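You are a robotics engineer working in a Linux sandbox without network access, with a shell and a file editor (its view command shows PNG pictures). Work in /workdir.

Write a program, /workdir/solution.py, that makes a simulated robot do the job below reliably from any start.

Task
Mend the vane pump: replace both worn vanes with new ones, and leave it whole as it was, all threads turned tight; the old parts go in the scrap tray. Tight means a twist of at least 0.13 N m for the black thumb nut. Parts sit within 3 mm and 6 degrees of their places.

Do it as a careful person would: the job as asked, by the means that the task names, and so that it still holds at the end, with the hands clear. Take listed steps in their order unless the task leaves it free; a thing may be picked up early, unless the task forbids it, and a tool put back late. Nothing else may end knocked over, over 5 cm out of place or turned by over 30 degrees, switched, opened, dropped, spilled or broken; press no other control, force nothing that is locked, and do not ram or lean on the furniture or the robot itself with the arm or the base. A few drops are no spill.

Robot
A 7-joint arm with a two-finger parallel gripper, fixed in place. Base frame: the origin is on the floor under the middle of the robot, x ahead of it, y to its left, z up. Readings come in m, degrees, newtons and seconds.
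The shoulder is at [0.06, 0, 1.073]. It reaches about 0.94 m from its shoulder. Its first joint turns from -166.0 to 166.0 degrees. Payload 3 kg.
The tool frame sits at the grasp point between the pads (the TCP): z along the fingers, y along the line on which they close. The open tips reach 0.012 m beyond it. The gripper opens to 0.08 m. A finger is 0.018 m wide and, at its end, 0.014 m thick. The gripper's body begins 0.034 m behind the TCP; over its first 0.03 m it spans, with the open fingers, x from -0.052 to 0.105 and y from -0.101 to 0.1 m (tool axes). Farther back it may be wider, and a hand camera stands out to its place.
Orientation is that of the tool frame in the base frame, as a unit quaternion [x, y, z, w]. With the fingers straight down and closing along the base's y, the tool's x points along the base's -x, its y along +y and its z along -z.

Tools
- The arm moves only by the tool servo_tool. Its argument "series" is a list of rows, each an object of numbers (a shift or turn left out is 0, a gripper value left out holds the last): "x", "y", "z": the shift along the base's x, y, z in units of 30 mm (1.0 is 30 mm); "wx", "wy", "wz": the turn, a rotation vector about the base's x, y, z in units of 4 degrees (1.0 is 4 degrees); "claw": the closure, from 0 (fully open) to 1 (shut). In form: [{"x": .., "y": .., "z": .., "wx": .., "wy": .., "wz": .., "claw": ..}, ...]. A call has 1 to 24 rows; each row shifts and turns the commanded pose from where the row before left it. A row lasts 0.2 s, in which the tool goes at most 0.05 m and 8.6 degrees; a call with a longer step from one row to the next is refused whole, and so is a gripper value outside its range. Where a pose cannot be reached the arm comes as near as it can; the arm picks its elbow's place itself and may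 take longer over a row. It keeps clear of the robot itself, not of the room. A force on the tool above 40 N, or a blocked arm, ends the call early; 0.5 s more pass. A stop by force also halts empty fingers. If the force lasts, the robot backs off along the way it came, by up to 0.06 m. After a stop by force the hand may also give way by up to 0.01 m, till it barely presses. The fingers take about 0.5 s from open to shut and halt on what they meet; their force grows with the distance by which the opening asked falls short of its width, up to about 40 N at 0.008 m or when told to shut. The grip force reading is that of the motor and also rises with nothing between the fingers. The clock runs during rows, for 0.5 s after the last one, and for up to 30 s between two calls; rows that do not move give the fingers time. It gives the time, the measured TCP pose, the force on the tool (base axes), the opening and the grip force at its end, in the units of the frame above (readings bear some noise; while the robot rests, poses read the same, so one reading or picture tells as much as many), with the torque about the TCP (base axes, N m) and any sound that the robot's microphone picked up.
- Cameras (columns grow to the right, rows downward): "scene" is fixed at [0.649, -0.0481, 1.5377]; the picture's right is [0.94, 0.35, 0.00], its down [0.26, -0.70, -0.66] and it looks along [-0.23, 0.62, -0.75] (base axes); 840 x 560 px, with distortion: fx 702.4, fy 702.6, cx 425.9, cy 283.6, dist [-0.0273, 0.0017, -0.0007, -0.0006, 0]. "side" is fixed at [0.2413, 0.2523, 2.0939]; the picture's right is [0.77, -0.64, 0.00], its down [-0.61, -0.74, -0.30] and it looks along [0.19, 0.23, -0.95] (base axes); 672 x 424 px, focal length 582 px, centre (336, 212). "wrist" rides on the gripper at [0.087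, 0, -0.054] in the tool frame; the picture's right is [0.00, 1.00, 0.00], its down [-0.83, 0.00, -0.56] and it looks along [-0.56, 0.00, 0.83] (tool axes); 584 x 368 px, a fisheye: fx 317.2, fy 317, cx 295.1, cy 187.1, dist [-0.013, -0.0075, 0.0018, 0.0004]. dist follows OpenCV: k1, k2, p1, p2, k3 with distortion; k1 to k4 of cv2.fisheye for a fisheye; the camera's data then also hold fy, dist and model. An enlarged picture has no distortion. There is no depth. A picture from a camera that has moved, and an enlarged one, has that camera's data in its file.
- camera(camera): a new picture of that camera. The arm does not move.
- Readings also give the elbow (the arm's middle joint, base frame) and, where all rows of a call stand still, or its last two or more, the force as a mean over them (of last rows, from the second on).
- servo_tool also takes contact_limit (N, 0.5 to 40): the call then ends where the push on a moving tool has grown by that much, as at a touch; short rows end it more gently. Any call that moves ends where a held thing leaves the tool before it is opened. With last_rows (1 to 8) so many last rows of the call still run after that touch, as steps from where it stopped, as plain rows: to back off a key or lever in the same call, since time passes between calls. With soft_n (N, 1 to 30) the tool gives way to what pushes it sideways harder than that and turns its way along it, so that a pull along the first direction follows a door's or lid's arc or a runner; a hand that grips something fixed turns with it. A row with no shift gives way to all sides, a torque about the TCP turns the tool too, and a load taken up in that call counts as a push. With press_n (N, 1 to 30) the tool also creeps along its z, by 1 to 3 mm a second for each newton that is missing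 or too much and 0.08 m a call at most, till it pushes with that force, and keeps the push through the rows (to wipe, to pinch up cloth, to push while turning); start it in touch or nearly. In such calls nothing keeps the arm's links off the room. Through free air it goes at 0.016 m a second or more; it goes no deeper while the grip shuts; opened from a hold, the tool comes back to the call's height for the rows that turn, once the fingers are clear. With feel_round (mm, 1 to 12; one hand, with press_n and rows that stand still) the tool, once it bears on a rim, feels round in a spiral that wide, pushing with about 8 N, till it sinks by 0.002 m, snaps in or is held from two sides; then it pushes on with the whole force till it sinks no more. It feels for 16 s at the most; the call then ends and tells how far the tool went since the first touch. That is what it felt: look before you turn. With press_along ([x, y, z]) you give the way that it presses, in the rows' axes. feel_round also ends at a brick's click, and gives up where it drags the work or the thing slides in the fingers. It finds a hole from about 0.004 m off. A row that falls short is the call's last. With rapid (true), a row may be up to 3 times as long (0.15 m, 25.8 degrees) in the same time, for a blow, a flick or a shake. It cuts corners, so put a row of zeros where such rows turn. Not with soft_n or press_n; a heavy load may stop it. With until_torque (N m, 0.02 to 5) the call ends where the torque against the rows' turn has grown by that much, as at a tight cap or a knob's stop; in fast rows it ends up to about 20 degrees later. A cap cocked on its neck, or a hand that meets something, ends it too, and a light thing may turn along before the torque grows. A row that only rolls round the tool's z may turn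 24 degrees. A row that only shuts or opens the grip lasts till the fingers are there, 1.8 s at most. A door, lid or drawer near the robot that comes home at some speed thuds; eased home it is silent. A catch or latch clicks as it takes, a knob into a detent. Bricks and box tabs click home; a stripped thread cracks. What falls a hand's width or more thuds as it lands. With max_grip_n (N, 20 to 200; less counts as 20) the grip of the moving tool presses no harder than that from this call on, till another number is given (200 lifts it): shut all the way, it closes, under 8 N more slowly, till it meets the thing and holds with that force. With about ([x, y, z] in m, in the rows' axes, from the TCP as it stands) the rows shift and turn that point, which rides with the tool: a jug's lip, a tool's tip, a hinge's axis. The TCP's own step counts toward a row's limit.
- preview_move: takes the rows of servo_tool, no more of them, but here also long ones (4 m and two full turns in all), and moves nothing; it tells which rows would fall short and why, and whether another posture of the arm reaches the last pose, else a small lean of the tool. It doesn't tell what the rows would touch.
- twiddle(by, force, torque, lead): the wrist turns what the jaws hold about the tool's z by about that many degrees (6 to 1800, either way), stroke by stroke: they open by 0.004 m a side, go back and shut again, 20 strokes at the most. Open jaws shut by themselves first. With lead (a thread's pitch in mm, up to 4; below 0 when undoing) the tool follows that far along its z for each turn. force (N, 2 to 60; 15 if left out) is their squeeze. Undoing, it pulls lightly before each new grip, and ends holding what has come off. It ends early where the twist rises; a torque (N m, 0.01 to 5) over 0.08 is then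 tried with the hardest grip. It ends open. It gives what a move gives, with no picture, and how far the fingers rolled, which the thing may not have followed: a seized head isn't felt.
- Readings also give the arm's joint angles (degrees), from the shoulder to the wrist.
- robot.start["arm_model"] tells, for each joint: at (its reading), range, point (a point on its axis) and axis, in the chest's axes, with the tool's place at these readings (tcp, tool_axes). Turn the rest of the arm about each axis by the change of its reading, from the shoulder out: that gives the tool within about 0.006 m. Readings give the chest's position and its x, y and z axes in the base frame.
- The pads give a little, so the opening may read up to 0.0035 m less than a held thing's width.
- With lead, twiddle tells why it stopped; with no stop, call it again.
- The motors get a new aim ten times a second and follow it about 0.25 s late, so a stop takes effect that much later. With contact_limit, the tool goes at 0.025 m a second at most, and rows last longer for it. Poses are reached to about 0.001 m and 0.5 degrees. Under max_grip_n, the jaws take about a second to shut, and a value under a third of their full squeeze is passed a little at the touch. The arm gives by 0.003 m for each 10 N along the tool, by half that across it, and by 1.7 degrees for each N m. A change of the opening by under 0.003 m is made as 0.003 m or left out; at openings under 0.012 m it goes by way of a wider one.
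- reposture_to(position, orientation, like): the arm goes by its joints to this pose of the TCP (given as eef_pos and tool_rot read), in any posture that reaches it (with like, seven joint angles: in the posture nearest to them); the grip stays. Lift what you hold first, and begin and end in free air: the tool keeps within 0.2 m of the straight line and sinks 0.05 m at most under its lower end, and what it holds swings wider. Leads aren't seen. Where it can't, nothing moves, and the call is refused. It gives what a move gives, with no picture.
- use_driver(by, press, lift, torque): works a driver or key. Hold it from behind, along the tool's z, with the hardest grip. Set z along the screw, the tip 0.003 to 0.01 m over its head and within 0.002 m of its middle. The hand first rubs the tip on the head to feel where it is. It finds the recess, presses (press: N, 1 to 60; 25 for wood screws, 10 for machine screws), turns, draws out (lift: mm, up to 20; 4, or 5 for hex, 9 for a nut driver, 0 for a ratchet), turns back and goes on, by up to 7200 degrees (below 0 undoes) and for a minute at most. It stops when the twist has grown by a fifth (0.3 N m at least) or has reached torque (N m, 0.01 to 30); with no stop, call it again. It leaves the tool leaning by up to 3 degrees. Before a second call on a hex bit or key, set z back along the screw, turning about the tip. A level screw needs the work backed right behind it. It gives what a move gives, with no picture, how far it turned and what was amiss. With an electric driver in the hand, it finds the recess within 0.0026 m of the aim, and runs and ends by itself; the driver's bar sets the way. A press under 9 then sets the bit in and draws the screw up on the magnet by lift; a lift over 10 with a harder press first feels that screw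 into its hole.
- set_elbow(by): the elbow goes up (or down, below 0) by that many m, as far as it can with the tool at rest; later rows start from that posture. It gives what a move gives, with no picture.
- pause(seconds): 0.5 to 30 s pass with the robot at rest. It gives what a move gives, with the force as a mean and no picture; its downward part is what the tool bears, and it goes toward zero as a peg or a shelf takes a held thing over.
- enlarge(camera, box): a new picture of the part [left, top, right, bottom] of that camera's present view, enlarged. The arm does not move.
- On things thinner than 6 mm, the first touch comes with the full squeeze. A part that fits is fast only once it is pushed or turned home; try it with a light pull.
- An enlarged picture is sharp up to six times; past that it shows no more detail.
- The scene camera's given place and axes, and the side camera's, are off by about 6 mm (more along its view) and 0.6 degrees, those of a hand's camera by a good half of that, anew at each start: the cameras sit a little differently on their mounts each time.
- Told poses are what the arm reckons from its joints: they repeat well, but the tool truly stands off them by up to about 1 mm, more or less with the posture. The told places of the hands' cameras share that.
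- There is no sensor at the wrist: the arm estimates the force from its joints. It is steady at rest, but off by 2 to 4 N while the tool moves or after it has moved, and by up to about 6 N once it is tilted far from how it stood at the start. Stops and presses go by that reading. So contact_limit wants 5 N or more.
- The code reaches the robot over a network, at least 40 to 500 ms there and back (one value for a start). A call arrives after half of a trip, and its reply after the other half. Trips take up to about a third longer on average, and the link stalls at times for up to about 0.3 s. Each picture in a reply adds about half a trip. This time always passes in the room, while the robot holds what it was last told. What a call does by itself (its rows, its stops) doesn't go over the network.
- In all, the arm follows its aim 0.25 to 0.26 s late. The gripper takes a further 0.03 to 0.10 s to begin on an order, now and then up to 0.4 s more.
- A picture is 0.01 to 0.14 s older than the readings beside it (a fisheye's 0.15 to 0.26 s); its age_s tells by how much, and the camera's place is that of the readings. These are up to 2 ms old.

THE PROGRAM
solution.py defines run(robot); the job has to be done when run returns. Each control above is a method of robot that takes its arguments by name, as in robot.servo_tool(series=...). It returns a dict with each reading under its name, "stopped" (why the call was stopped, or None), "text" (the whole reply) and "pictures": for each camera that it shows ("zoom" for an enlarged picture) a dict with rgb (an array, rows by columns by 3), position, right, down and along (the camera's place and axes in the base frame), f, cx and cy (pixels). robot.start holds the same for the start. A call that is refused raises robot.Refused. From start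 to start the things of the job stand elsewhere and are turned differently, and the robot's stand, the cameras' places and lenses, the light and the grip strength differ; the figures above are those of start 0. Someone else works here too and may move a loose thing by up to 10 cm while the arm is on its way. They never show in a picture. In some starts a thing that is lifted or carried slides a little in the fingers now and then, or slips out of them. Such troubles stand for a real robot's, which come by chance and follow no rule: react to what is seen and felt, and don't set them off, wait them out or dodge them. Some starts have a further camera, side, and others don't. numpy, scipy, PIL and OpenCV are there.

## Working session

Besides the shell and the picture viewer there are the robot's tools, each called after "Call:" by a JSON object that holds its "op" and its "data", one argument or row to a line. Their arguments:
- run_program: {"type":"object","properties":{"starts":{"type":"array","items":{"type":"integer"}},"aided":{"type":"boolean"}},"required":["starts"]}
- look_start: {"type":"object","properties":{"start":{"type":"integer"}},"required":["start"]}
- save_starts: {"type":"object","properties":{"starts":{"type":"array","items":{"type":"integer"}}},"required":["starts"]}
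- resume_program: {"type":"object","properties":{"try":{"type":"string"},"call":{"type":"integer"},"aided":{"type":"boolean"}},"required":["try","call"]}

Start 0 reads:
t: 0.0
eef_pos: [0.223, 0.423, 1.0592]
tool_rot: [0.0, 1.0, 0.0, 0.0]
contact_force: [-0.1, 0.1, 0.0]
ft_torque: [0.01, 0.0, 0.01]
finger_gap: 0.0801
grasp_force: 0.2
joint angles: [68.3, -15.3, 0.6, 137.3, 0.2, 58.0, 68.8]
elbow: [0.0582, -0.0032, 1.4001]
chest position: [0.0001, 0.0, 1.0729]
chest axes: [[1.0, 0.0002, 0.0], [-0.0002, 1.0, 0.0], [0.0, 0.0, 1.0]]
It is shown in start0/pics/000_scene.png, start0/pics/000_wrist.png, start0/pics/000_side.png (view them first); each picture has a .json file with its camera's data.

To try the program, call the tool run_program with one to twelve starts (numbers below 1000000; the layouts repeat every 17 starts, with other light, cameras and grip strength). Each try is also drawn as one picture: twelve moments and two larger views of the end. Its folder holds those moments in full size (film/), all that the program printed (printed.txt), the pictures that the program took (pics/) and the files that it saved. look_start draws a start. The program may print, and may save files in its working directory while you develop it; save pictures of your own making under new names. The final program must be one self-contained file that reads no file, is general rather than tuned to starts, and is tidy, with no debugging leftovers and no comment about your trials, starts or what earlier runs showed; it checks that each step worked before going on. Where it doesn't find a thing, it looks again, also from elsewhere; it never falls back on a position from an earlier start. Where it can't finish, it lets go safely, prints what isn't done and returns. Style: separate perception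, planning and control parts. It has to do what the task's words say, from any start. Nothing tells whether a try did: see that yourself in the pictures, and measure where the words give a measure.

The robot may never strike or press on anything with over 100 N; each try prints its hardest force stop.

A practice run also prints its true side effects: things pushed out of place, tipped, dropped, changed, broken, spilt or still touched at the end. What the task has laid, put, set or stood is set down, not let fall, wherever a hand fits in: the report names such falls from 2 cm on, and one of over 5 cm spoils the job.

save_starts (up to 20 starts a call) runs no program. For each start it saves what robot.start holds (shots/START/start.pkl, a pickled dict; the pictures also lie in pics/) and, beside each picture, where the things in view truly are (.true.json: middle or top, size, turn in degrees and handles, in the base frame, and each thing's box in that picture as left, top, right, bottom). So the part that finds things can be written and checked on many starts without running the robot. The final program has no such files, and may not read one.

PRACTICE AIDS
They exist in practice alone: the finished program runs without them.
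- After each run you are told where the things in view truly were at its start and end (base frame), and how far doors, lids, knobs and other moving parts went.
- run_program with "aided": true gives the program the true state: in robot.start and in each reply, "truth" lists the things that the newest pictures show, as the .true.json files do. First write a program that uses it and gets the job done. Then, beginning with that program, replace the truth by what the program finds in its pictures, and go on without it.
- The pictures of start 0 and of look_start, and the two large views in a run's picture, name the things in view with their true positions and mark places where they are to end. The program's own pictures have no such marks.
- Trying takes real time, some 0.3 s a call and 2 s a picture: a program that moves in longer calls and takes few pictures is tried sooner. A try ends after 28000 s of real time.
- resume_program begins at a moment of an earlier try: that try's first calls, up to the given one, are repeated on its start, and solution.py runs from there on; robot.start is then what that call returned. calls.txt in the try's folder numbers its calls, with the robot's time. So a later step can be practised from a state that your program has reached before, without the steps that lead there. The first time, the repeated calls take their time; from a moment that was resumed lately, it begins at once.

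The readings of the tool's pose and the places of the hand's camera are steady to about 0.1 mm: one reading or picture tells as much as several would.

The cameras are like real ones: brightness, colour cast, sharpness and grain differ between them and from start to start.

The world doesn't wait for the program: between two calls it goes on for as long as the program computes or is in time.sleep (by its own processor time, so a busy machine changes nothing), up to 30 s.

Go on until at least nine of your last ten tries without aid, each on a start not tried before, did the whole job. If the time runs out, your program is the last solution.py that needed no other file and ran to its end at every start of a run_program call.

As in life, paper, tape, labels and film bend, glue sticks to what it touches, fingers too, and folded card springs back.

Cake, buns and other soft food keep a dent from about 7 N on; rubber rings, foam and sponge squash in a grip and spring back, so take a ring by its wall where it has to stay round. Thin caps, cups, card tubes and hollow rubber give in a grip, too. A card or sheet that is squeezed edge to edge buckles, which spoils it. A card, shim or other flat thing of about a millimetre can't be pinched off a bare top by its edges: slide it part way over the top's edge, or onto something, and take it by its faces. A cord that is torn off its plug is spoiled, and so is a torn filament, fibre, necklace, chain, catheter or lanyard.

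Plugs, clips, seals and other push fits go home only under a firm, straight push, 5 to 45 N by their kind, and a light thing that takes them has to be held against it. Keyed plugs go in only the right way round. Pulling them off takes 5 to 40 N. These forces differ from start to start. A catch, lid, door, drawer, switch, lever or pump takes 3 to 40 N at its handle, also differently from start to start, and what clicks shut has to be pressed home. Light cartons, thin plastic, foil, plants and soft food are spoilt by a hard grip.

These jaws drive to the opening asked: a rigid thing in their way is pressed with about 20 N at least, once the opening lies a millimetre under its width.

```bash
cd /workdir; ls -laR . | head -50; nproc; free -g; python3 -c "import sys,cv2,scipy,numpy;print(sys.version,cv2.__version__,scipy.__version__,numpy.__version__)"; for f in start0/pics/*.json; do echo $f; cat $f; echo; done
```

```text
.:
total 16
drwxr-xr-x  4 agent agent 4096 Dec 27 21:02 .
drwxr-xr-x 22 root  root  4096 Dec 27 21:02 ..
drwxr-xr-x  2 agent agent 4096 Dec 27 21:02 pics
drwxr-xr-x  3 agent agent 4096 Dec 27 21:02 start0

./pics:
total 8
drwxr-xr-x 2 agent agent 4096 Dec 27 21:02 .
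drwxr-xr-x 4 agent agent 4096 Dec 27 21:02 ..

./start0:
total 12
drwxr-xr-x 3 agent agent 4096 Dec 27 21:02 .
drwxr-xr-x 4 agent agent 4096 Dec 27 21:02 ..
drwxr-xr-x 2 agent agent 4096 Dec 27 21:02 pics

./start0/pics:
total 1356
drwxr-xr-x 2 agent agent   4096 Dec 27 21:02 .
drwxr-xr-x 3 agent agent   4096 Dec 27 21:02 ..
-rw-r--r-- 1 agent agent    277 Jan  1  1970 000_scene.json
-rw-r--r-- 1 agent agent 605897 Jan  1  1970 000_scene.png
-rw-r--r-- 1 agent agent    196 Jan  1  1970 000_side.json
-rw-r--r-- 1 agent agent 416585 Jan  1  1970 000_side.png
-rw-r--r-- 1 agent agent    269 Jan  1  1970 000_wrist.json
-rw-r--r-- 1 agent agent 341940 Jan  1  1970 000_wrist.png
2
               total        used        free      shared  buff/cache   available
Mem:               3           0           3           0           0           3
Swap:              0           0           0
3.13.15 (main, Aug  5 2026, 12:25:43) [GCC 15.3.0] 4.12.0 1.16.1 2.3.5
start0/pics/000_scene.json
{"position": [0.649, -0.0481, 1.5377], "right": [0.9375, 0.3479, 0.0], "down": [0.2615, -0.7047, -0.6595], "along": [-0.2295, 0.6183, -0.7517], "f": 702.4, "cx": 425.9, "cy": 283.6, "fy": 702.6, "dist": [-0.0273, 0.0017, -0.0007, -0.0006, 0], "model": "radial", "age_s": 0.111}
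start0/pics/000_side.json
{"position": [0.2413, 0.2523, 2.0939], "right": [0.7705, -0.6375, 0.0], "down": [-0.6084, -0.7353, -0.2985], "along": [0.1903, 0.23, -0.9544], "f": 582.5, "cx": 336.0, "cy": 212.0, "age_s": 0.111}
start0/pics/000_wrist.json
{"position": [0.1363, 0.424, 1.1119], "right": [0.0001, 1.0, -0.0013], "down": [0.8272, 0.0006, 0.562], "along": [0.562, -0.0011, -0.8272], "f": 317.2, "cx": 295.1, "cy": 187.1, "fy": 317.0, "dist": [-0.013, -0.0075, 0.0018, 0.0004], "model": "fisheye", "age_s": 0.186}
```

View /workdir/start0/pics/000_scene.png

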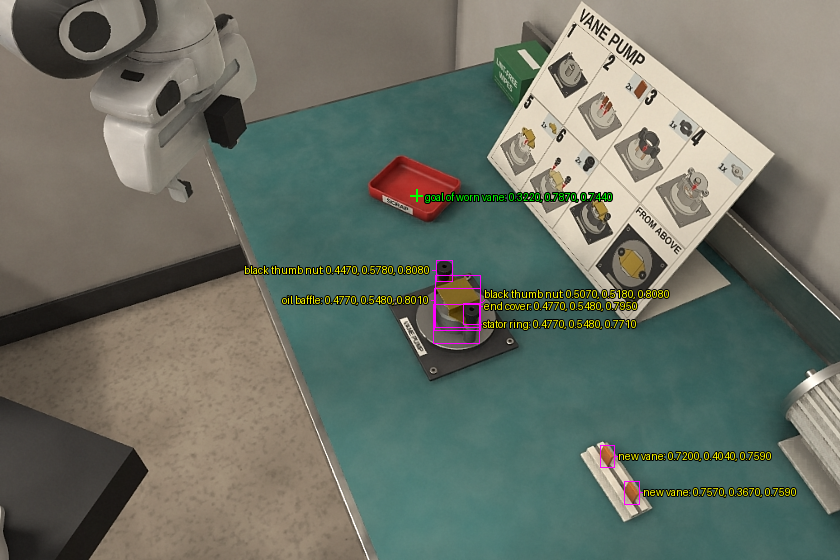

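View /workdir/start0/pics/000_wrist.png

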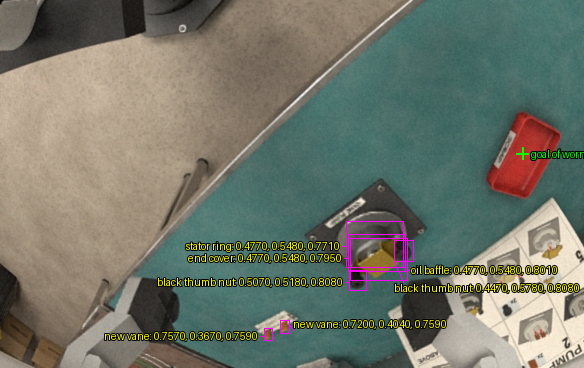

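View /workdir/start0/pics/000_side.png

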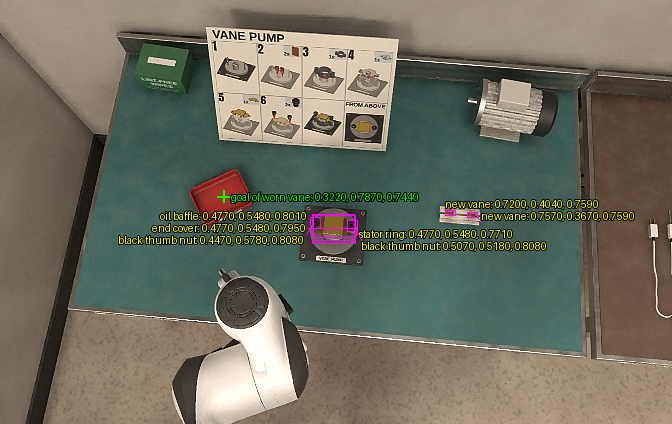

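Call:
{"op": "save_starts", "data": {
  "starts": [0,1,2,3,4,5,6,7,8,9,10,11,12,13,14,15,16]
}}

```text
shots/0: start.pkl, pics/000_scene.true.json, pics/000_wrist.true.json, pics/000_side.true.json
shots/1: start.pkl, pics/000_scene.true.json, pics/000_wrist.true.json, pics/000_side.true.json
shots/2: start.pkl, pics/000_scene.true.json, pics/000_wrist.true.json, pics/000_side.true.json
shots/3: start.pkl, pics/000_scene.true.json, pics/000_wrist.true.json, pics/000_side.true.json
shots/4: start.pkl, pics/000_scene.true.json, pics/000_wrist.true.json, pics/000_side.true.json
shots/5: start.pkl, pics/000_scene.true.json, pics/000_wrist.true.json, pics/000_side.true.json
shots/6: start.pkl, pics/000_scene.true.json, pics/000_wrist.true.json, pics/000_side.true.json
shots/7: start.pkl, pics/000_scene.true.json, pics/000_wrist.true.json, pics/000_side.true.json
shots/8: start.pkl, pics/000_scene.true.json, pics/000_wrist.true.json, pics/000_side.true.json
shots/9: start.pkl, pics/000_scene.true.json, pics/000_wrist.true.json, pics/000_side.true.json
shots/10: start.pkl, pics/000_scene.true.json, pics/000_wrist.true.json, pics/000_side.true.json
shots/11: start.pkl, pics/000_scene.true.json, pics/000_wrist.true.json, pics/000_side.true.json
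shots/12: start.pkl, pics/000_scene.true.json, pics/000_wrist.true.json, pics/000_side.true.json
shots/13: start.pkl, pics/000_scene.true.json, pics/000_wrist.true.json, pics/000_side.true.json
shots/14: start.pkl, pics/000_scene.true.json, pics/000_wrist.true.json, pics/000_side.true.json
shots/15: start.pkl, pics/000_scene.true.json, pics/000_wrist.true.json, pics/000_side.true.json
shots/16: start.pkl, pics/000_scene.true.json, pics/000_wrist.true.json, pics/000_side.true.json
```

```bash
cd /workdir; ls -la shots/0 shots/0/pics; cat shots/0/pics/000_scene.true.json; echo; cat shots/0/pics/000_side.true.json; python3 -c "
import pickle
s=pickle.load(open('shots/0/start.pkl','rb'))
for k,v in s.items():
    if k=='pictures':
        for c,p in v.items():
            print(c,{kk:(vv if kk!='rgb' else vv.shape) for kk,vv in p.items()})
    else: print(k,':',v)
"
```

```text
shots/0:
total 2860
drwxr-xr-x  3 agent agent    4096 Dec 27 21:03 .
drwxr-xr-x 19 agent agent    4096 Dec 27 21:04 ..
drwxr-xr-x  2 agent agent    4096 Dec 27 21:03 pics
-rw-r--r--  1 agent agent 2913996 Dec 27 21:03 start.pkl

shots/0/pics:
total 1392
drwxr-xr-x 2 agent agent   4096 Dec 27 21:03 .
drwxr-xr-x 3 agent agent   4096 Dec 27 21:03 ..
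-rw-r--r-- 1 agent agent    277 Jan  1  1970 000_scene.json
-rw-r--r-- 1 agent agent 614965 Jan  1  1970 000_scene.png
-rw-r--r-- 1 agent agent   1325 Jan  1  1970 000_scene.true.json
-rw-r--r-- 1 agent agent    196 Jan  1  1970 000_side.json
-rw-r--r-- 1 agent agent 418395 Jan  1  1970 000_side.png
-rw-r--r-- 1 agent agent   1325 Jan  1  1970 000_side.true.json
-rw-r--r-- 1 agent agent    269 Jan  1  1970 000_wrist.json
-rw-r--r-- 1 agent agent 350262 Jan  1  1970 000_wrist.png
-rw-r--r-- 1 agent agent   1325 Jan  1  1970 000_wrist.true.json
{"time_s": 0.0, "things": [{"name": "stator ring", "centre": [0.477, 0.548, 0.771], "size": [0.102, 0.059, 0.03], "yaw": -45.0, "tilt": 0, "foot_top_z": [0.756, 0.786], "box": [433, 304, 479, 343]}, {"name": "end cover", "centre": [0.477, 0.548, 0.795], "size": [0.102, 0.059, 0.018], "yaw": -45.0, "tilt": 0, "foot_top_z": [0.786, 0.804], "box": [434, 288, 480, 330]}, {"name": "oil baffle", "centre": [0.477, 0.548, 0.801], "size": [0.102, 0.046, 0.014], "yaw": -45.0, "tilt": 0, "foot_top_z": [0.794, 0.808], "box": [435, 275, 480, 327]}, {"name": "new vane", "centre": [0.72, 0.404, 0.759], "size": [0.017, 0.004, 0.029], "yaw": -45.0, "tilt": 0, "foot_top_z": [0.744, 0.773], "box": [600, 445, 614, 467]}, {"name": "new vane", "centre": [0.757, 0.367, 0.759], "size": [0.017, 0.004, 0.029], "yaw": -45.0, "tilt": 0, "foot_top_z": [0.744, 0.773], "box": [624, 481, 639, 504]}, {"name": "black thumb nut", "centre": [0.447, 0.578, 0.808], "size": [0.022, 0.022, 0.024], "yaw": -45.0, "tilt": 0, "foot_top_z": [0.796, 0.82], "box": [436, 260, 452, 281]}, {"name": "black thumb nut", "centre": [0.507, 0.518, 0.808], "size": [0.022, 0.022, 0.024], "yaw": -45.0, "tilt": 0, "foot_top_z": [0.796, 0.82], "box": [463, 303, 480, 324]}, {"name": "scrap tray",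 "top": [0.322, 0.787, 0.744], "size": [0.124, 0.094], "yaw": -13.0}]}
{"time_s": 0.0, "things": [{"name": "stator ring", "centre": [0.477, 0.548, 0.771], "size": [0.102, 0.059, 0.03], "yaw": -45.0, "tilt": 0, "foot_top_z": [0.756, 0.786], "box": [312, 228, 355, 243]}, {"name": "end cover", "centre": [0.477, 0.548, 0.795], "size": [0.102, 0.059, 0.018], "yaw": -45.0, "tilt": 0, "foot_top_z": [0.786, 0.804], "box": [312, 214, 354, 240]}, {"name": "oil baffle", "centre": [0.477, 0.548, 0.801], "size": [0.102, 0.046, 0.014], "yaw": -45.0, "tilt": 0, "foot_top_z": [0.794, 0.808], "box": [313, 215, 355, 237]}, {"name": "new vane", "centre": [0.72, 0.404, 0.759], "size": [0.017, 0.004, 0.029], "yaw": -45.0, "tilt": 0, "foot_top_z": [0.744, 0.773], "box": [445, 210, 455, 215]}, {"name": "new vane", "centre": [0.757, 0.367, 0.759], "size": [0.017, 0.004, 0.029], "yaw": -45.0, "tilt": 0, "foot_top_z": [0.744, 0.773], "box": [467, 212, 477, 217]}, {"name": "black thumb nut", "centre": [0.447, 0.578, 0.808], "size": [0.022, 0.022, 0.024], "yaw": -45.0, "tilt": 0, "foot_top_z": [0.796, 0.82], "box": [310, 217, 320, 228]}, {"name": "black thumb nut", "centre": [0.507, 0.518, 0.808], "size": [0.022, 0.022, 0.024], "yaw": -45.0, "tilt": 0, "foot_top_z": [0.796, 0.82], "box": [347, 220, 357, 231]}, {"name": "scrap tray", "top": [0.322, 0.787, 0.744], "size": [0.124, 0.094], "yaw": -13.0}]}stopped : None
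text : t: 0.0
eef_pos: [0.223, 0.423, 1.0592]
tool_rot: [0.0, 1.0, 0.0, 0.0]
contact_force: [-0.1, 0.1, 0.0]
ft_torque: [0.01, 0.0, 0.01]
finger_gap: 0.0801
grasp_force: 0.2
joint angles: [68.3, -15.3, 0.6, 137.3, 0.2, 58.0, 68.8]
elbow: [0.0582, -0.0032, 1.4001]
chest position: [0.0001, 0.0, 1.0729]
chest axes: [[1.0, 0.0002, 0.0], [-0.0002, 1.0, 0.0], [0.0, 0.0, 1.0]]
t : 0.0
eef_pos : [0.223, 0.423, 1.0592]
tool_rot : [0.0, 1.0, 0.0, 0.0]
contact_force : [-0.1, 0.1, 0.0]
ft_torque : [0.01, 0.0, 0.01]
finger_gap : 0.0801
grasp_force : 0.2
joint angles : [68.3, -15.3, 0.6, 137.3, 0.2, 58.0, 68.8]
elbow : [0.0582, -0.0032, 1.4001]
chest position : [0.0001, 0.0, 1.0729]
chest axes : [[1.0, 0.0002, 0.0], [-0.0002, 1.0, 0.0], [0.0, 0.0, 1.0]]
scene {'position': array([ 0.649 , -0.0481,  1.5377]), 'right': array([0.9375, 0.3479, 0.    ]), 'down': array([ 0.2615, -0.7047, -0.6595]), 'along': array([-0.2295,  0.6183, -0.7517]), 'f': 702.4, 'cx': 425.9, 'cy': 283.6, 'fy': 702.6, 'dist': array([-0.0273,  0.0017, -0.0007, -0.0006,  0.    ]), 'model': 'radial', 'age_s': 0.111, 'rgb': (560, 840, 3)}
wrist {'position': array([0.1363, 0.424 , 1.1119]), 'right': array([ 1.0e-04,  1.0e+00, -1.3e-03]), 'down': array([8.272e-01, 6.000e-04, 5.620e-01]), 'along': array([ 0.562 , -0.0011, -0.8272]), 'f': 317.2, 'cx': 295.1, 'cy': 187.1, 'fy': 317.0, 'dist': array([-0.013 , -0.0075,  0.0018,  0.0004]), 'model': 'fisheye', 'age_s': 0.186, 'rgb': (368, 584, 3)}
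side {'position': array([0.2413, 0.2523, 2.0939]), 'right': array([ 0.7705, -0.6375,  0.    ]), 'down': array([-0.6084, -0.7353, -0.2985]), 'along': array([ 0.1903,  0.23  , -0.9544]), 'f': 582.5, 'cx': 336.0, 'cy': 212.0, 'age_s': 0.111, 'rgb': (424, 672, 3)}
arm_model : {'at': [68.31, -15.35, 0.57, 137.33, 0.15, 58.02, 68.78], 'range': [[-164.0, 164.0], [-99.0, 99.0], [-164.0, 164.0], [6.0, 174.0], [-164.0, 164.0], [-33.0, 179.0], [-209.0, 119.0]], 'point': [[0.06, 0.0, 0.0], [0.06, 0.0, 0.0], [0.0291, -0.0777, 0.3047], [0.0577, -0.0035, 0.3266], [0.1912, 0.3409, 0.1931], [0.1912, 0.3409, 0.1931], [0.2231, 0.4229, 0.0861]], 'axis': [[0.0, 0.0, 1.0], [-0.9292, 0.3695, 0.0], [-0.0978, -0.246, 0.9643], [-0.9327, 0.3606, -0.0026], [0.3071, 0.7906, -0.5297], [-0.9322, 0.3619, -0.0003], [0.0003, -0.0003, -1.0]], 'slides': [False, False, False, False, False, False, False], 'tcp': [0.2232, 0.4229, -0.0139], 'tool_axes': [[-1.0, -0.0001, -0.0003], [-0.0001, 1.0, -0.0003], [0.0003, -0.0003, -1.0]]}
```

```bash
cd /workdir; python3 -c "
import pickle,json,glob
import numpy as np
for i in range(17):
    s=pickle.load(open(f'shots/{i}/start.pkl','rb'))
    print('==',i,s['eef_pos'],s['tool_rot'],s['joint angles'],s['chest position'],list(s['pictures']), s['arm_model']['point'][0])
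    for c,p in s['pictures'].items(): print('   ',c,p['position'],p['along'],p['f'],p['rgb'].shape)
    seen={}
    for f in glob.glob(f'shots/{i}/pics/*.true.json'):
        for t in json.load(open(f))['things']:
            seen[(t['name'],tuple(t.get('centre',t.get('top'))))]=t
    for k,t in sorted(seen.items()): print('     ',k,t['size'],t['yaw'],t.get('foot_top_z'))
"
```

```text
== 0 [0.223, 0.423, 1.0592] [0.0, 1.0, 0.0, 0.0] [68.3, -15.3, 0.6, 137.3, 0.2, 58.0, 68.8] [0.0001, 0.0, 1.0729] ['scene', 'wrist', 'side'] [0.06, 0.0, 0.0]
    scene [ 0.649  -0.0481  1.5377] [-0.2295  0.6183 -0.7517] 702.4 (560, 840, 3)
    wrist [0.1363 0.424  1.1119] [ 0.562  -0.0011 -0.8272] 317.2 (368, 584, 3)
    side [0.2413 0.2523 2.0939] [ 0.1903  0.23   -0.9544] 582.5 (424, 672, 3)
      ('black thumb nut', (0.447, 0.578, 0.808)) [0.022, 0.022, 0.024] -45.0 [0.796, 0.82]
      ('black thumb nut', (0.507, 0.518, 0.808)) [0.022, 0.022, 0.024] -45.0 [0.796, 0.82]
      ('end cover', (0.477, 0.548, 0.795)) [0.102, 0.059, 0.018] -45.0 [0.786, 0.804]
      ('new vane', (0.72, 0.404, 0.759)) [0.017, 0.004, 0.029] -45.0 [0.744, 0.773]
      ('new vane', (0.757, 0.367, 0.759)) [0.017, 0.004, 0.029] -45.0 [0.744, 0.773]
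      ('oil baffle', (0.477, 0.548, 0.801)) [0.102, 0.046, 0.014] -45.0 [0.794, 0.808]
      ('scrap tray', (0.322, 0.787, 0.744)) [0.124, 0.094] -13.0 None
      ('stator ring', (0.477, 0.548, 0.771)) [0.102, 0.059, 0.03] -45.0 [0.756, 0.786]
== 1 [0.2768, 0.4817, 1.0864] [-0.001, 1.0, 0.001, 0.001] [64.4, -4.0, 1.4, 121.0, 0.1, 63.0, 65.7] [0.0002, -0.0, 1.073] ['scene', 'wrist', 'side'] [0.06, 0.0, 0.0]
    scene [-0.1755  0.7655  1.3302] [ 0.7556 -0.3044 -0.58  ] 740.7 (560, 840, 3)
    wrist [0.1897 0.4806 1.1395] [ 0.5631  0.0011 -0.8264] 317.2 (368, 584, 3)
    side [0.5179 0.555  1.7645] [-0.0901 -0.0282 -0.9955] 579.5 (424, 672, 3)
      ('black thumb nut', (0.448, 0.507, 0.808)) [0.022, 0.022, 0.024] -45.0 [0.796, 0.82]
      ('black thumb nut', (0.507, 0.448, 0.808)) [0.022, 0.022, 0.024] -45.0 [0.796, 0.82]
      ('end cover', (0.477, 0.477, 0.795)) [0.102, 0.059, 0.018] -45.0 [0.786, 0.804]
      ('new vane', (0.72, 0.333, 0.759)) [0.017, 0.004, 0.029] -45.0 [0.744, 0.773]
      ('new vane', (0.757, 0.296, 0.759)) [0.017, 0.004, 0.029] -45.0 [0.744, 0.773]
      ('oil baffle', (0.477, 0.477, 0.801)) [0.102, 0.046, 0.014] -45.0 [0.794, 0.808]
      ('scrap tray', (0.341, 0.581, 0.744)) [0.124, 0.094] -35.0 None
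      ('scrap tray', (0.341, 0.581, 0.752)) [0.13, 0.1, 0.025] -35.0 [0.74, 0.765]
      ('stator ring', (0.477, 0.477, 0.771)) [0.102, 0.059, 0.03] -45.0 [0.756, 0.786]
== 2 [0.1966, 0.3531, 1.0325] [-0.001, 1.0, -0.001, 0.0] [67.4, -27.3, 1.4, 152.1, 0.8, 55.2, 68.1] [-0.0, 0.0, 1.0731] ['scene', 'wrist', 'side'] [0.06, 0.0, 0.0]
    scene [-0.0476  0.7907  1.4965] [ 0.564  -0.362  -0.7422] 605.3 (560, 840, 3)
    wrist [0.1095 0.3524 1.0857] [ 5.625e-01 -3.000e-04 -8.268e-01] 317.2 (368, 584, 3)
    side [0.3742 0.3164 1.766 ] [ 0.1653  0.1723 -0.9711] 582.5 (424, 672, 3)
      ('black thumb nut', (0.518, 0.507, 0.808)) [0.022, 0.022, 0.024] -45.0 [0.796, 0.82]
      ('black thumb nut', (0.578, 0.448, 0.808)) [0.022, 0.022, 0.024] -45.0 [0.796, 0.82]
      ('end cover', (0.548, 0.477, 0.795)) [0.102, 0.059, 0.018] -45.0 [0.786, 0.804]
      ('new vane', (0.791, 0.333, 0.759)) [0.017, 0.004, 0.029] -45.0 [0.744, 0.773]
      ('new vane', (0.828, 0.296, 0.759)) [0.017, 0.004, 0.029] -45.0 [0.744, 0.773]
      ('oil baffle', (0.548, 0.477, 0.801)) [0.102, 0.046, 0.014] -45.0 [0.794, 0.808]
      ('scrap tray', (0.299, 0.649, 0.744)) [0.124, 0.094] -25.0 None
      ('scrap tray', (0.299, 0.649, 0.752)) [0.13, 0.1, 0.025] -25.0 [0.74, 0.765]
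      ('stator ring', (0.548, 0.477, 0.771)) [0.102, 0.059, 0.03] -45.0 [0.756, 0.786]
== 3 [0.4225, 0.2031, 1.1007] [0.0, 1.0, 0.0, 0.0] [13.2, -25.3, 14.5, 139.3, 6.7, 65.5, 23.6] [0.0002, -0.0001, 1.073] ['scene', 'wrist', 'side'] [0.06, 0.0, 0.0]
    scene [-0.1245  0.4556  1.524 ] [ 0.6899  0.0163 -0.7237] 740.7 (560, 840, 3)
    wrist [0.3352 0.2039 1.1539] [ 5.619e-01  2.000e-04 -8.272e-01] 317.2 (368, 584, 3)
    side [0.4153 0.3093 1.7593] [ 0.1222  0.1864 -0.9748] 582.5 (424, 672, 3)
      ('black thumb nut', (0.483, 0.542, 0.808)) [0.022, 0.022, 0.024] -45.0 [0.796, 0.82]
      ('black thumb nut', (0.542, 0.483, 0.808)) [0.022, 0.022, 0.024] -45.0 [0.796, 0.82]
      ('end cover', (0.513, 0.513, 0.795)) [0.102, 0.059, 0.018] -45.0 [0.786, 0.804]
      ('new vane', (0.756, 0.368, 0.759)) [0.017, 0.004, 0.029] -45.0 [0.744, 0.773]
      ('new vane', (0.793, 0.332, 0.759)) [0.017, 0.004, 0.029] -45.0 [0.744, 0.773]
      ('oil baffle', (0.513, 0.513, 0.801)) [0.102, 0.046, 0.014] -45.0 [0.794, 0.808]
      ('scrap tray', (0.349, 0.715, 0.744)) [0.124, 0.094] -24.0 None
      ('stator ring', (0.513, 0.513, 0.771)) [0.102, 0.059, 0.03] -45.0 [0.756, 0.786]
== 4 [0.3, 0.4674, 1.0314] [0.0, 1.0, 0.001, 0.001] [61.3, -1.4, 1.5, 126.4, 0.0, 54.9, 62.8] [-0.0001, 0.0, 1.073] ['scene', 'wrist', 'side'] [0.06, 0.0, 0.0]
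    scene [-0.2719  0.611   1.3223] [ 0.857  -0.069  -0.5107] 740.7 (560, 840, 3)
    wrist [0.2122 0.4673 1.0842] [ 0.5644  0.003  -0.8254] 317.2 (368, 584, 3)
    side [0.3391 0.269  1.7197] [ 0.1826  0.2762 -0.9436] 582.5 (424, 672, 3)
      ('black thumb nut', (0.447, 0.578, 0.808)) [0.022, 0.022, 0.024] -45.0 [0.796, 0.82]
      ('black thumb nut', (0.507, 0.518, 0.808)) [0.022, 0.022, 0.024] -45.0 [0.796, 0.82]
      ('end cover', (0.477, 0.548, 0.795)) [0.102, 0.059, 0.018] -45.0 [0.786, 0.804]
      ('new vane', (0.72, 0.404, 0.759)) [0.017, 0.004, 0.029] -45.0 [0.744, 0.773]
      ('new vane', (0.757, 0.367, 0.759)) [0.017, 0.004, 0.029] -45.0 [0.744, 0.773]
      ('oil baffle', (0.477, 0.548, 0.801)) [0.102, 0.046, 0.014] -45.0 [0.794, 0.808]
      ('scrap tray', (0.324, 0.739, 0.744)) [0.124, 0.094] -39.0 None
      ('scrap tray', (0.324, 0.739, 0.752)) [0.13, 0.1, 0.025] -39.0 [0.74, 0.765]
      ('stator ring', (0.477, 0.548, 0.771)) [0.102, 0.059, 0.03] -45.0 [0.756, 0.786]
== 5 [0.4341, 0.216, 1.0731] [0.0, 1.0, 0.0, 0.0] [28.2, -20.0, 1.7, 139.6, 0.7, 60.4, 29.4] [-0.0001, 0.0001, 1.073] ['scene', 'wrist', 'side'] [0.06, 0.0, 0.0]
    scene [-0.2     0.8894  1.4195] [ 0.5706 -0.4825 -0.6645] 571.2 (560, 840, 3)
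    wrist [0.3484 0.2153 1.1259] [ 0.5622 -0.0012 -0.827 ] 317.2 (368, 584, 3)
    side [0.0529 0.3934 1.7205] [ 0.262   0.1058 -0.9593] 582.5 (424, 672, 3)
      ('black thumb nut', (0.306, 0.507, 0.808)) [0.022, 0.022, 0.024] -45.0 [0.796, 0.82]
      ('black thumb nut', (0.365, 0.448, 0.808)) [0.022, 0.022, 0.024] -45.0 [0.796, 0.82]
      ('end cover', (0.336, 0.477, 0.795)) [0.102, 0.059, 0.018] -45.0 [0.786, 0.804]
      ('new vane', (0.579, 0.333, 0.759)) [0.017, 0.004, 0.029] -45.0 [0.744, 0.773]
      ('new vane', (0.616, 0.296, 0.759)) [0.017, 0.004, 0.029] -45.0 [0.744, 0.773]
      ('oil baffle', (0.336, 0.477, 0.801)) [0.102, 0.046, 0.014] -45.0 [0.794, 0.808]
      ('scrap tray', (0.136, 0.635, 0.744)) [0.124, 0.094] -77.0 None
      ('stator ring', (0.336, 0.477, 0.771)) [0.102, 0.059, 0.03] -45.0 [0.756, 0.786]
== 6 [0.4514, 0.1777, 1.0661] [0.0, 1.0, 0.0, 0.0] [23.8, -20.0, 0.6, 140.7, 0.2, 59.3, 24.2] [0.0001, 0.0001, 1.0728] ['scene', 'wrist', 'side'] [0.06, 0.0, 0.0]
    scene [-0.4467  0.3972  1.6551] [ 0.7554 -0.0039 -0.6553] 740.7 (560, 840, 3)
    wrist [0.3649 0.1765 1.119 ] [ 0.563  -0.0016 -0.8265] 317.2 (368, 584, 3)
    side [0.1868 0.3162 1.7067] [ 0.3405  0.1012 -0.9348] 582.5 (424, 672, 3)
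      ('black thumb nut', (0.483, 0.401, 0.808)) [0.022, 0.022, 0.024] -45.0 [0.796, 0.82]
      ('black thumb nut', (0.542, 0.342, 0.808)) [0.022, 0.022, 0.024] -45.0 [0.796, 0.82]
      ('end cover', (0.513, 0.371, 0.795)) [0.102, 0.059, 0.018] -45.0 [0.786, 0.804]
      ('new vane', (0.756, 0.227, 0.759)) [0.017, 0.004, 0.029] -45.0 [0.744, 0.773]
      ('new vane', (0.793, 0.19, 0.759)) [0.017, 0.004, 0.029] -45.0 [0.744, 0.773]
      ('oil baffle', (0.513, 0.371, 0.801)) [0.102, 0.046, 0.014] -45.0 [0.794, 0.808]
      ('scrap tray', (0.288, 0.527, 0.744)) [0.124, 0.094] -70.0 None
      ('stator ring', (0.513, 0.371, 0.771)) [0.102, 0.059, 0.03] -45.0 [0.756, 0.786]
== 7 [0.4276, 0.0316, 1.0429] [0.0, 1.0, 0.0, 0.0] [4.8, -30.1, 0.1, 152.8, 0.1, 57.3, 4.8] [0.0002, -0.0001, 1.0729] ['scene', 'wrist', 'side'] [0.06, 0.0, 0.0]
    scene [-0.1767  0.5972  1.4532] [ 0.7219 -0.2356 -0.6506] 723.0 (560, 840, 3)
    wrist [0.3416 0.0311 1.0956] [ 0.5628  0.0012 -0.8266] 317.2 (368, 584, 3)
    side [0.2351 0.1457 1.7197] [ 0.3206  0.3242 -0.89  ] 582.5 (424, 672, 3)
      ('black thumb nut', (0.518, 0.507, 0.808)) [0.022, 0.022, 0.024] -45.0 [0.796, 0.82]
      ('black thumb nut', (0.578, 0.448, 0.808)) [0.022, 0.022, 0.024] -45.0 [0.796, 0.82]
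      ('end cover', (0.548, 0.477, 0.795)) [0.102, 0.059, 0.018] -45.0 [0.786, 0.804]
      ('new vane', (0.791, 0.333, 0.759)) [0.017, 0.004, 0.029] -45.0 [0.744, 0.773]
      ('new vane', (0.828, 0.296, 0.759)) [0.017, 0.004, 0.029] -45.0 [0.744, 0.773]
      ('oil baffle', (0.548, 0.477, 0.801)) [0.102, 0.046, 0.014] -45.0 [0.794, 0.808]
      ('scrap tray', (0.347, 0.615, 0.744)) [0.124, 0.094] -14.0 None
      ('stator ring', (0.548, 0.477, 0.771)) [0.102, 0.059, 0.03] -45.0 [0.756, 0.786]
== 8 [0.0052, 0.5445, 1.0716] [0.0, 1.0, -0.001, 0.0] [94.6, 0.0, 1.2, 118.4, 0.0, 61.7, 95.8] [-0.0, 0.0001, 1.0729] ['scene', 'wrist', 'side'] [0.06, 0.0, 0.0]
    scene [ 0.6635 -0.5214  1.6012] [-0.271   0.7707 -0.5767] 740.7 (560, 840, 3)
    wrist [-0.0809  0.5457  1.1248] [ 0.5627 -0.0017 -0.8267] 317.2 (368, 584, 3)
    side [0.1306 0.2395 1.7783] [ 0.1774  0.1996 -0.9637] 582.5 (424, 672, 3)
      ('black thumb nut', (0.306, 0.507, 0.808)) [0.022, 0.022, 0.024] -45.0 [0.796, 0.82]
      ('black thumb nut', (0.366, 0.448, 0.808)) [0.022, 0.022, 0.024] -45.0 [0.796, 0.82]
      ('end cover', (0.336, 0.477, 0.795)) [0.102, 0.059, 0.018] -45.0 [0.786, 0.804]
      ('new vane', (0.579, 0.333, 0.759)) [0.017, 0.004, 0.029] -45.0 [0.744, 0.773]
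      ('new vane', (0.616, 0.296, 0.759)) [0.017, 0.004, 0.029] -45.0 [0.744, 0.773]
      ('oil baffle', (0.336, 0.477, 0.801)) [0.102, 0.046, 0.014] -45.0 [0.794, 0.808]
      ('scrap tray', (0.173, 0.742, 0.744)) [0.124, 0.094] -45.0 None
      ('scrap tray', (0.173, 0.742, 0.752)) [0.13, 0.1, 0.025] -45.0 [0.74, 0.765]
      ('stator ring', (0.336, 0.477, 0.771)) [0.102, 0.059, 0.03] -45.0 [0.756, 0.786]
== 9 [0.1685, 0.5035, 1.1072] [0.0, 1.0, 0.0, 0.0] [77.1, -7.0, 0.7, 121.3, 0.1, 65.7, 77.8] [-0.0001, -0.0001, 1.0729] ['scene', 'wrist', 'side'] [0.06, 0.0, 0.0]
    scene [ 0.6394 -0.2555  1.4487] [-0.2846  0.7145 -0.6392] 648.4 (560, 840, 3)
    wrist [0.0811 0.5039 1.16  ] [ 5.628e-01 -6.000e-04 -8.266e-01] 317.2 (368, 584, 3)
    side [0.2385 0.0803 1.7425] [ 0.2089  0.3565 -0.9106] 582.5 (424, 672, 3)
      ('black thumb nut', (0.377, 0.436, 0.808)) [0.022, 0.022, 0.024] -45.0 [0.796, 0.82]
      ('black thumb nut', (0.436, 0.377, 0.808)) [0.022, 0.022, 0.024] -45.0 [0.796, 0.82]
      ('end cover', (0.407, 0.407, 0.795)) [0.102, 0.059, 0.018] -45.0 [0.786, 0.804]
      ('new vane', (0.65, 0.262, 0.759)) [0.017, 0.004, 0.029] -45.0 [0.744, 0.773]
      ('new vane', (0.687, 0.226, 0.759)) [0.017, 0.004, 0.029] -45.0 [0.744, 0.773]
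      ('oil baffle', (0.407, 0.407, 0.801)) [0.102, 0.046, 0.014] -45.0 [0.794, 0.808]
      ('scrap tray', (0.243, 0.698, 0.744)) [0.124, 0.094] -62.0 None
      ('scrap tray', (0.243, 0.698, 0.752)) [0.13, 0.1, 0.025] -62.0 [0.74, 0.765]
      ('stator ring', (0.407, 0.407, 0.771)) [0.102, 0.059, 0.03] -45.0 [0.756, 0.786]
== 10 [0.442, -0.0079, 1.0899] [0.0, 1.0, 0.0, 0.0] [-0.9, -30.3, -0.2, 145.8, -0.1, 64.5, -1.1] [-0.0001, 0.0001, 1.0731] ['scene', 'wrist', 'side'] [0.06, 0.0, 0.0]
    scene [-0.6198  0.4355  1.5775] [ 0.8515 -0.0367 -0.5231] 740.7 (560, 840, 3)
    wrist [ 0.353  -0.008   1.1419] [ 0.5624 -0.0011 -0.827 ] 317.2 (368, 584, 3)
    side [0.4401 0.1549 1.791 ] [ 0.1461  0.3539 -0.9238] 582.5 (424, 672, 3)
      ('black thumb nut', (0.483, 0.542, 0.808)) [0.022, 0.022, 0.024] -45.0 [0.796, 0.82]
      ('black thumb nut', (0.542, 0.483, 0.808)) [0.022, 0.022, 0.024] -45.0 [0.796, 0.82]
      ('end cover', (0.513, 0.513, 0.795)) [0.102, 0.059, 0.018] -45.0 [0.786, 0.804]
      ('new vane', (0.756, 0.368, 0.759)) [0.017, 0.004, 0.029] -45.0 [0.744, 0.773]
      ('new vane', (0.793, 0.332, 0.759)) [0.017, 0.004, 0.029] -45.0 [0.744, 0.773]
      ('oil baffle', (0.513, 0.513, 0.801)) [0.102, 0.046, 0.014] -45.0 [0.794, 0.808]
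      ('scrap tray', (0.384, 0.693, 0.744)) [0.124, 0.094] -61.0 None
      ('stator ring', (0.513, 0.513, 0.771)) [0.102, 0.059, 0.03] -45.0 [0.756, 0.786]
== 11 [0.4596, 0.3024, 1.0531] [0.0, 1.0, 0.0, 0.0] [36.9, -6.8, 0.2, 129.2, 0.0, 57.6, 37.1] [-0.0002, 0.0, 1.073] ['scene', 'wrist', 'side'] [0.06, 0.0, 0.0]
    scene [-0.1693  0.458   1.5064] [ 0.6935  0.0299 -0.7199] 740.7 (560, 840, 3)
    wrist [0.3717 0.3022 1.1064] [ 5.605e-01 -1.000e-04 -8.281e-01] 317.2 (368, 584, 3)
    side [0.5516 0.7364 1.7137] [-0.0709 -0.3118 -0.9475] 535.0 (424, 672, 3)
      ('black thumb nut', (0.448, 0.507, 0.808)) [0.022, 0.022, 0.024] -45.0 [0.796, 0.82]
      ('black thumb nut', (0.507, 0.448, 0.808)) [0.022, 0.022, 0.024] -45.0 [0.796, 0.82]
      ('end cover', (0.477, 0.477, 0.795)) [0.102, 0.059, 0.018] -45.0 [0.786, 0.804]
      ('new vane', (0.721, 0.333, 0.759)) [0.017, 0.004, 0.029] -45.0 [0.744, 0.773]
      ('new vane', (0.757, 0.296, 0.759)) [0.017, 0.004, 0.029] -45.0 [0.744, 0.773]
      ('oil baffle', (0.477, 0.477, 0.801)) [0.102, 0.046, 0.014] -45.0 [0.794, 0.808]
      ('scrap tray', (0.275, 0.663, 0.744)) [0.124, 0.094] -33.0 None
      ('stator ring', (0.477, 0.477, 0.771)) [0.102, 0.059, 0.03] -45.0 [0.756, 0.786]
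== 12 [0.2169, 0.3055, 1.0448] [0.0, 1.0, 0.0, 0.0] [57.5, -35.7, 5.2, 156.4, 3.4, 59.3, 59.9] [0.0, -0.0001, 1.073] ['scene', 'wrist', 'side'] [0.06, 0.0, 0.0]
    scene [-0.143   0.5608  1.5882] [ 0.5549 -0.0165 -0.8317] 740.7 (560, 840, 3)
    wrist [0.1293 0.3048 1.0976] [ 5.629e-01  7.000e-04 -8.265e-01] 317.2 (368, 584, 3)
    side [0.3909 0.1747 1.6971] [ 0.0357  0.427  -0.9035] 582.5 (424, 672, 3)
      ('black thumb nut', (0.341, 0.542, 0.808)) [0.022, 0.022, 0.024] -45.0 [0.796, 0.82]
      ('black thumb nut', (0.401, 0.483, 0.808)) [0.022, 0.022, 0.024] -45.0 [0.796, 0.82]
      ('end cover', (0.371, 0.513, 0.795)) [0.102, 0.059, 0.018] -45.0 [0.786, 0.804]
      ('new vane', (0.614, 0.369, 0.759)) [0.017, 0.004, 0.029] -45.0 [0.744, 0.773]
      ('new vane', (0.651, 0.332, 0.759)) [0.017, 0.004, 0.029] -45.0 [0.744, 0.773]
      ('oil baffle', (0.371, 0.513, 0.801)) [0.102, 0.046, 0.014] -45.0 [0.794, 0.808]
      ('scrap tray', (0.188, 0.678, 0.744)) [0.124, 0.094] -24.0 None
      ('stator ring', (0.371, 0.513, 0.771)) [0.102, 0.059, 0.03] -45.0 [0.756, 0.786]
== 13 [0.4243, 0.2367, 1.0657] [0.0, 1.0, 0.0, 0.0] [32.7, -19.1, 0.3, 140.0, 0.1, 59.1, 32.9] [0.0002, 0.0001, 1.0728] ['scene', 'wrist', 'side'] [0.06, 0.0, 0.0]
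    scene [-0.1226  0.6979  1.4734] [ 0.6939 -0.1718 -0.6993] 701.1 (560, 840, 3)
    wrist [0.3368 0.2375 1.1186] [ 5.632e-01  6.000e-04 -8.263e-01] 317.2 (368, 584, 3)
    side [0.4734 0.2567 1.7546] [ 0.096   0.3093 -0.9461] 536.4 (424, 672, 3)
      ('black thumb nut', (0.483, 0.542, 0.808)) [0.022, 0.022, 0.024] -45.0 [0.796, 0.82]
      ('black thumb nut', (0.542, 0.483, 0.808)) [0.022, 0.022, 0.024] -45.0 [0.796, 0.82]
      ('end cover', (0.513, 0.513, 0.795)) [0.102, 0.059, 0.018] -45.0 [0.786, 0.804]
      ('new vane', (0.756, 0.369, 0.759)) [0.017, 0.004, 0.029] -45.0 [0.744, 0.773]
      ('new vane', (0.793, 0.332, 0.759)) [0.017, 0.004, 0.029] -45.0 [0.744, 0.773]
      ('oil baffle', (0.513, 0.513, 0.801)) [0.102, 0.046, 0.014] -45.0 [0.794, 0.808]
      ('scrap tray', (0.311, 0.638, 0.744)) [0.124, 0.094] -82.0 None
      ('stator ring', (0.513, 0.513, 0.771)) [0.102, 0.059, 0.03] -45.0 [0.756, 0.786]
== 14 [0.1661, 0.4065, 1.0622] [0.0, 1.0, 0.0, 0.0] [73.9, -21.5, 1.4, 142.7, 0.6, 58.8, 74.8] [-0.0, -0.0001, 1.073] ['scene', 'wrist', 'side'] [0.06, 0.0, 0.0]
    scene [ 0.3789 -0.5024  1.7728] [ 0.045   0.7284 -0.6837] 740.7 (560, 840, 3)
    wrist [0.0796 0.4073 1.1152] [ 0.5605  0.0026 -0.8282] 317.2 (368, 584, 3)
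    side [0.209  0.1307 1.7428] [ 0.228   0.2935 -0.9284] 582.5 (424, 672, 3)
      ('black thumb nut', (0.377, 0.436, 0.808)) [0.022, 0.022, 0.024] -45.0 [0.796, 0.82]
      ('black thumb nut', (0.436, 0.377, 0.808)) [0.022, 0.022, 0.024] -45.0 [0.796, 0.82]
      ('end cover', (0.407, 0.407, 0.795)) [0.102, 0.059, 0.018] -45.0 [0.786, 0.804]
      ('new vane', (0.65, 0.262, 0.759)) [0.017, 0.004, 0.029] -45.0 [0.744, 0.773]
      ('new vane', (0.687, 0.226, 0.759)) [0.017, 0.004, 0.029] -45.0 [0.744, 0.773]
      ('oil baffle', (0.407, 0.407, 0.801)) [0.102, 0.046, 0.014] -45.0 [0.794, 0.808]
      ('scrap tray', (0.219, 0.524, 0.744)) [0.124, 0.094] -20.0 None
      ('scrap tray', (0.219, 0.524, 0.752)) [0.13, 0.1, 0.025] -20.0 [0.74, 0.765]
      ('stator ring', (0.407, 0.407, 0.771)) [0.102, 0.059, 0.03] -45.0 [0.756, 0.786]
== 15 [0.2568, 0.4745, 1.0681] [0.0, 1.0, 0.0, 0.0] [66.6, -5.4, 0.9, 125.4, 0.1, 60.1, 67.4] [0.0001, -0.0002, 1.0729] ['scene', 'wrist', 'side'] [0.06, 0.0, 0.0]
    scene [ 0.3559 -0.1957  1.5254] [ 0.2125  0.6655 -0.7156] 740.7 (560, 840, 3)
    wrist [0.1692 0.4751 1.1207] [ 5.628e-01  1.000e-04 -8.266e-01] 317.2 (368, 584, 3)
    side [0.1614 0.1997 2.0428] [ 0.272   0.1118 -0.9558] 582.5 (424, 672, 3)
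      ('black thumb nut', (0.483, 0.401, 0.808)) [0.022, 0.022, 0.024] -45.0 [0.796, 0.82]
      ('black thumb nut', (0.542, 0.342, 0.808)) [0.022, 0.022, 0.024] -45.0 [0.796, 0.82]
      ('end cover', (0.513, 0.371, 0.795)) [0.102, 0.059, 0.018] -45.0 [0.786, 0.804]
      ('new vane', (0.756, 0.227, 0.759)) [0.017, 0.004, 0.029] -45.0 [0.744, 0.773]
      ('new vane', (0.793, 0.19, 0.759)) [0.017, 0.004, 0.029] -45.0 [0.744, 0.773]
      ('oil baffle', (0.513, 0.371, 0.801)) [0.102, 0.046, 0.014] -45.0 [0.794, 0.808]
      ('scrap tray', (0.292, 0.503, 0.744)) [0.124, 0.094] -28.0 None
      ('scrap tray', (0.292, 0.503, 0.752)) [0.13, 0.1, 0.025] -28.0 [0.74, 0.765]
      ('stator ring', (0.513, 0.371, 0.771)) [0.102, 0.059, 0.03] -45.0 [0.756, 0.786]
== 16 [0.1362, 0.4304, 1.0623] [0.0, 1.0, 0.0, 0.0] [75.0, -18.5, 4.7, 139.8, 1.7, 58.6, 78.5] [-0.0001, 0.0002, 1.073] ['scene', 'wrist', 'side'] [0.06, 0.0, 0.0]
    scene [ 0.6848 -0.105   1.5133] [-0.2729  0.5836 -0.7648] 678.7 (560, 840, 3)
    wrist [0.0503 0.4296 1.1153] [ 5.627e-01  4.000e-04 -8.267e-01] 317.2 (368, 584, 3)
    side [0.2381 0.1029 2.0214] [ 0.1913  0.2349 -0.953 ] 582.5 (424, 672, 3)
      ('black thumb nut', (0.412, 0.472, 0.808)) [0.022, 0.022, 0.024] -45.0 [0.796, 0.82]
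      ('black thumb nut', (0.472, 0.412, 0.808)) [0.022, 0.022, 0.024] -45.0 [0.796, 0.82]
      ('end cover', (0.442, 0.442, 0.795)) [0.102, 0.059, 0.018] -45.0 [0.786, 0.804]
      ('new vane', (0.685, 0.298, 0.759)) [0.017, 0.004, 0.029] -45.0 [0.744, 0.773]
      ('new vane', (0.722, 0.261, 0.759)) [0.017, 0.004, 0.029] -45.0 [0.744, 0.773]
      ('oil baffle', (0.442, 0.442, 0.801)) [0.102, 0.046, 0.014] -45.0 [0.794, 0.808]
      ('scrap tray', (0.313, 0.564, 0.744)) [0.124, 0.094] -49.0 None
      ('scrap tray', (0.313, 0.564, 0.752)) [0.13, 0.1, 0.025] -49.0 [0.74, 0.765]
      ('stator ring', (0.442, 0.442, 0.771)) [0.102, 0.059, 0.03] -45.0 [0.756, 0.786]
```

```bash
cd /workdir; mkdir -p tmp; python3 -c "
import cv2,numpy as np
for k,rng in enumerate([range(0,6),range(6,12),range(12,17)]):
    ims=[cv2.imread(f'shots/{i}/pics/000_scene.png') for i in rng]
    ims=[cv2.resize(i,(840,560)) for i in ims]
    while len(ims)<6: ims.append(np.zeros_like(ims[0]))
    cv2.imwrite(f'tmp/m{k}.png',np.vstack([np.hstack(ims[0:2]),np.hstack(ims[2:4]),np.hstack(ims[4:6])]))
"
```

```text
(no output)
```

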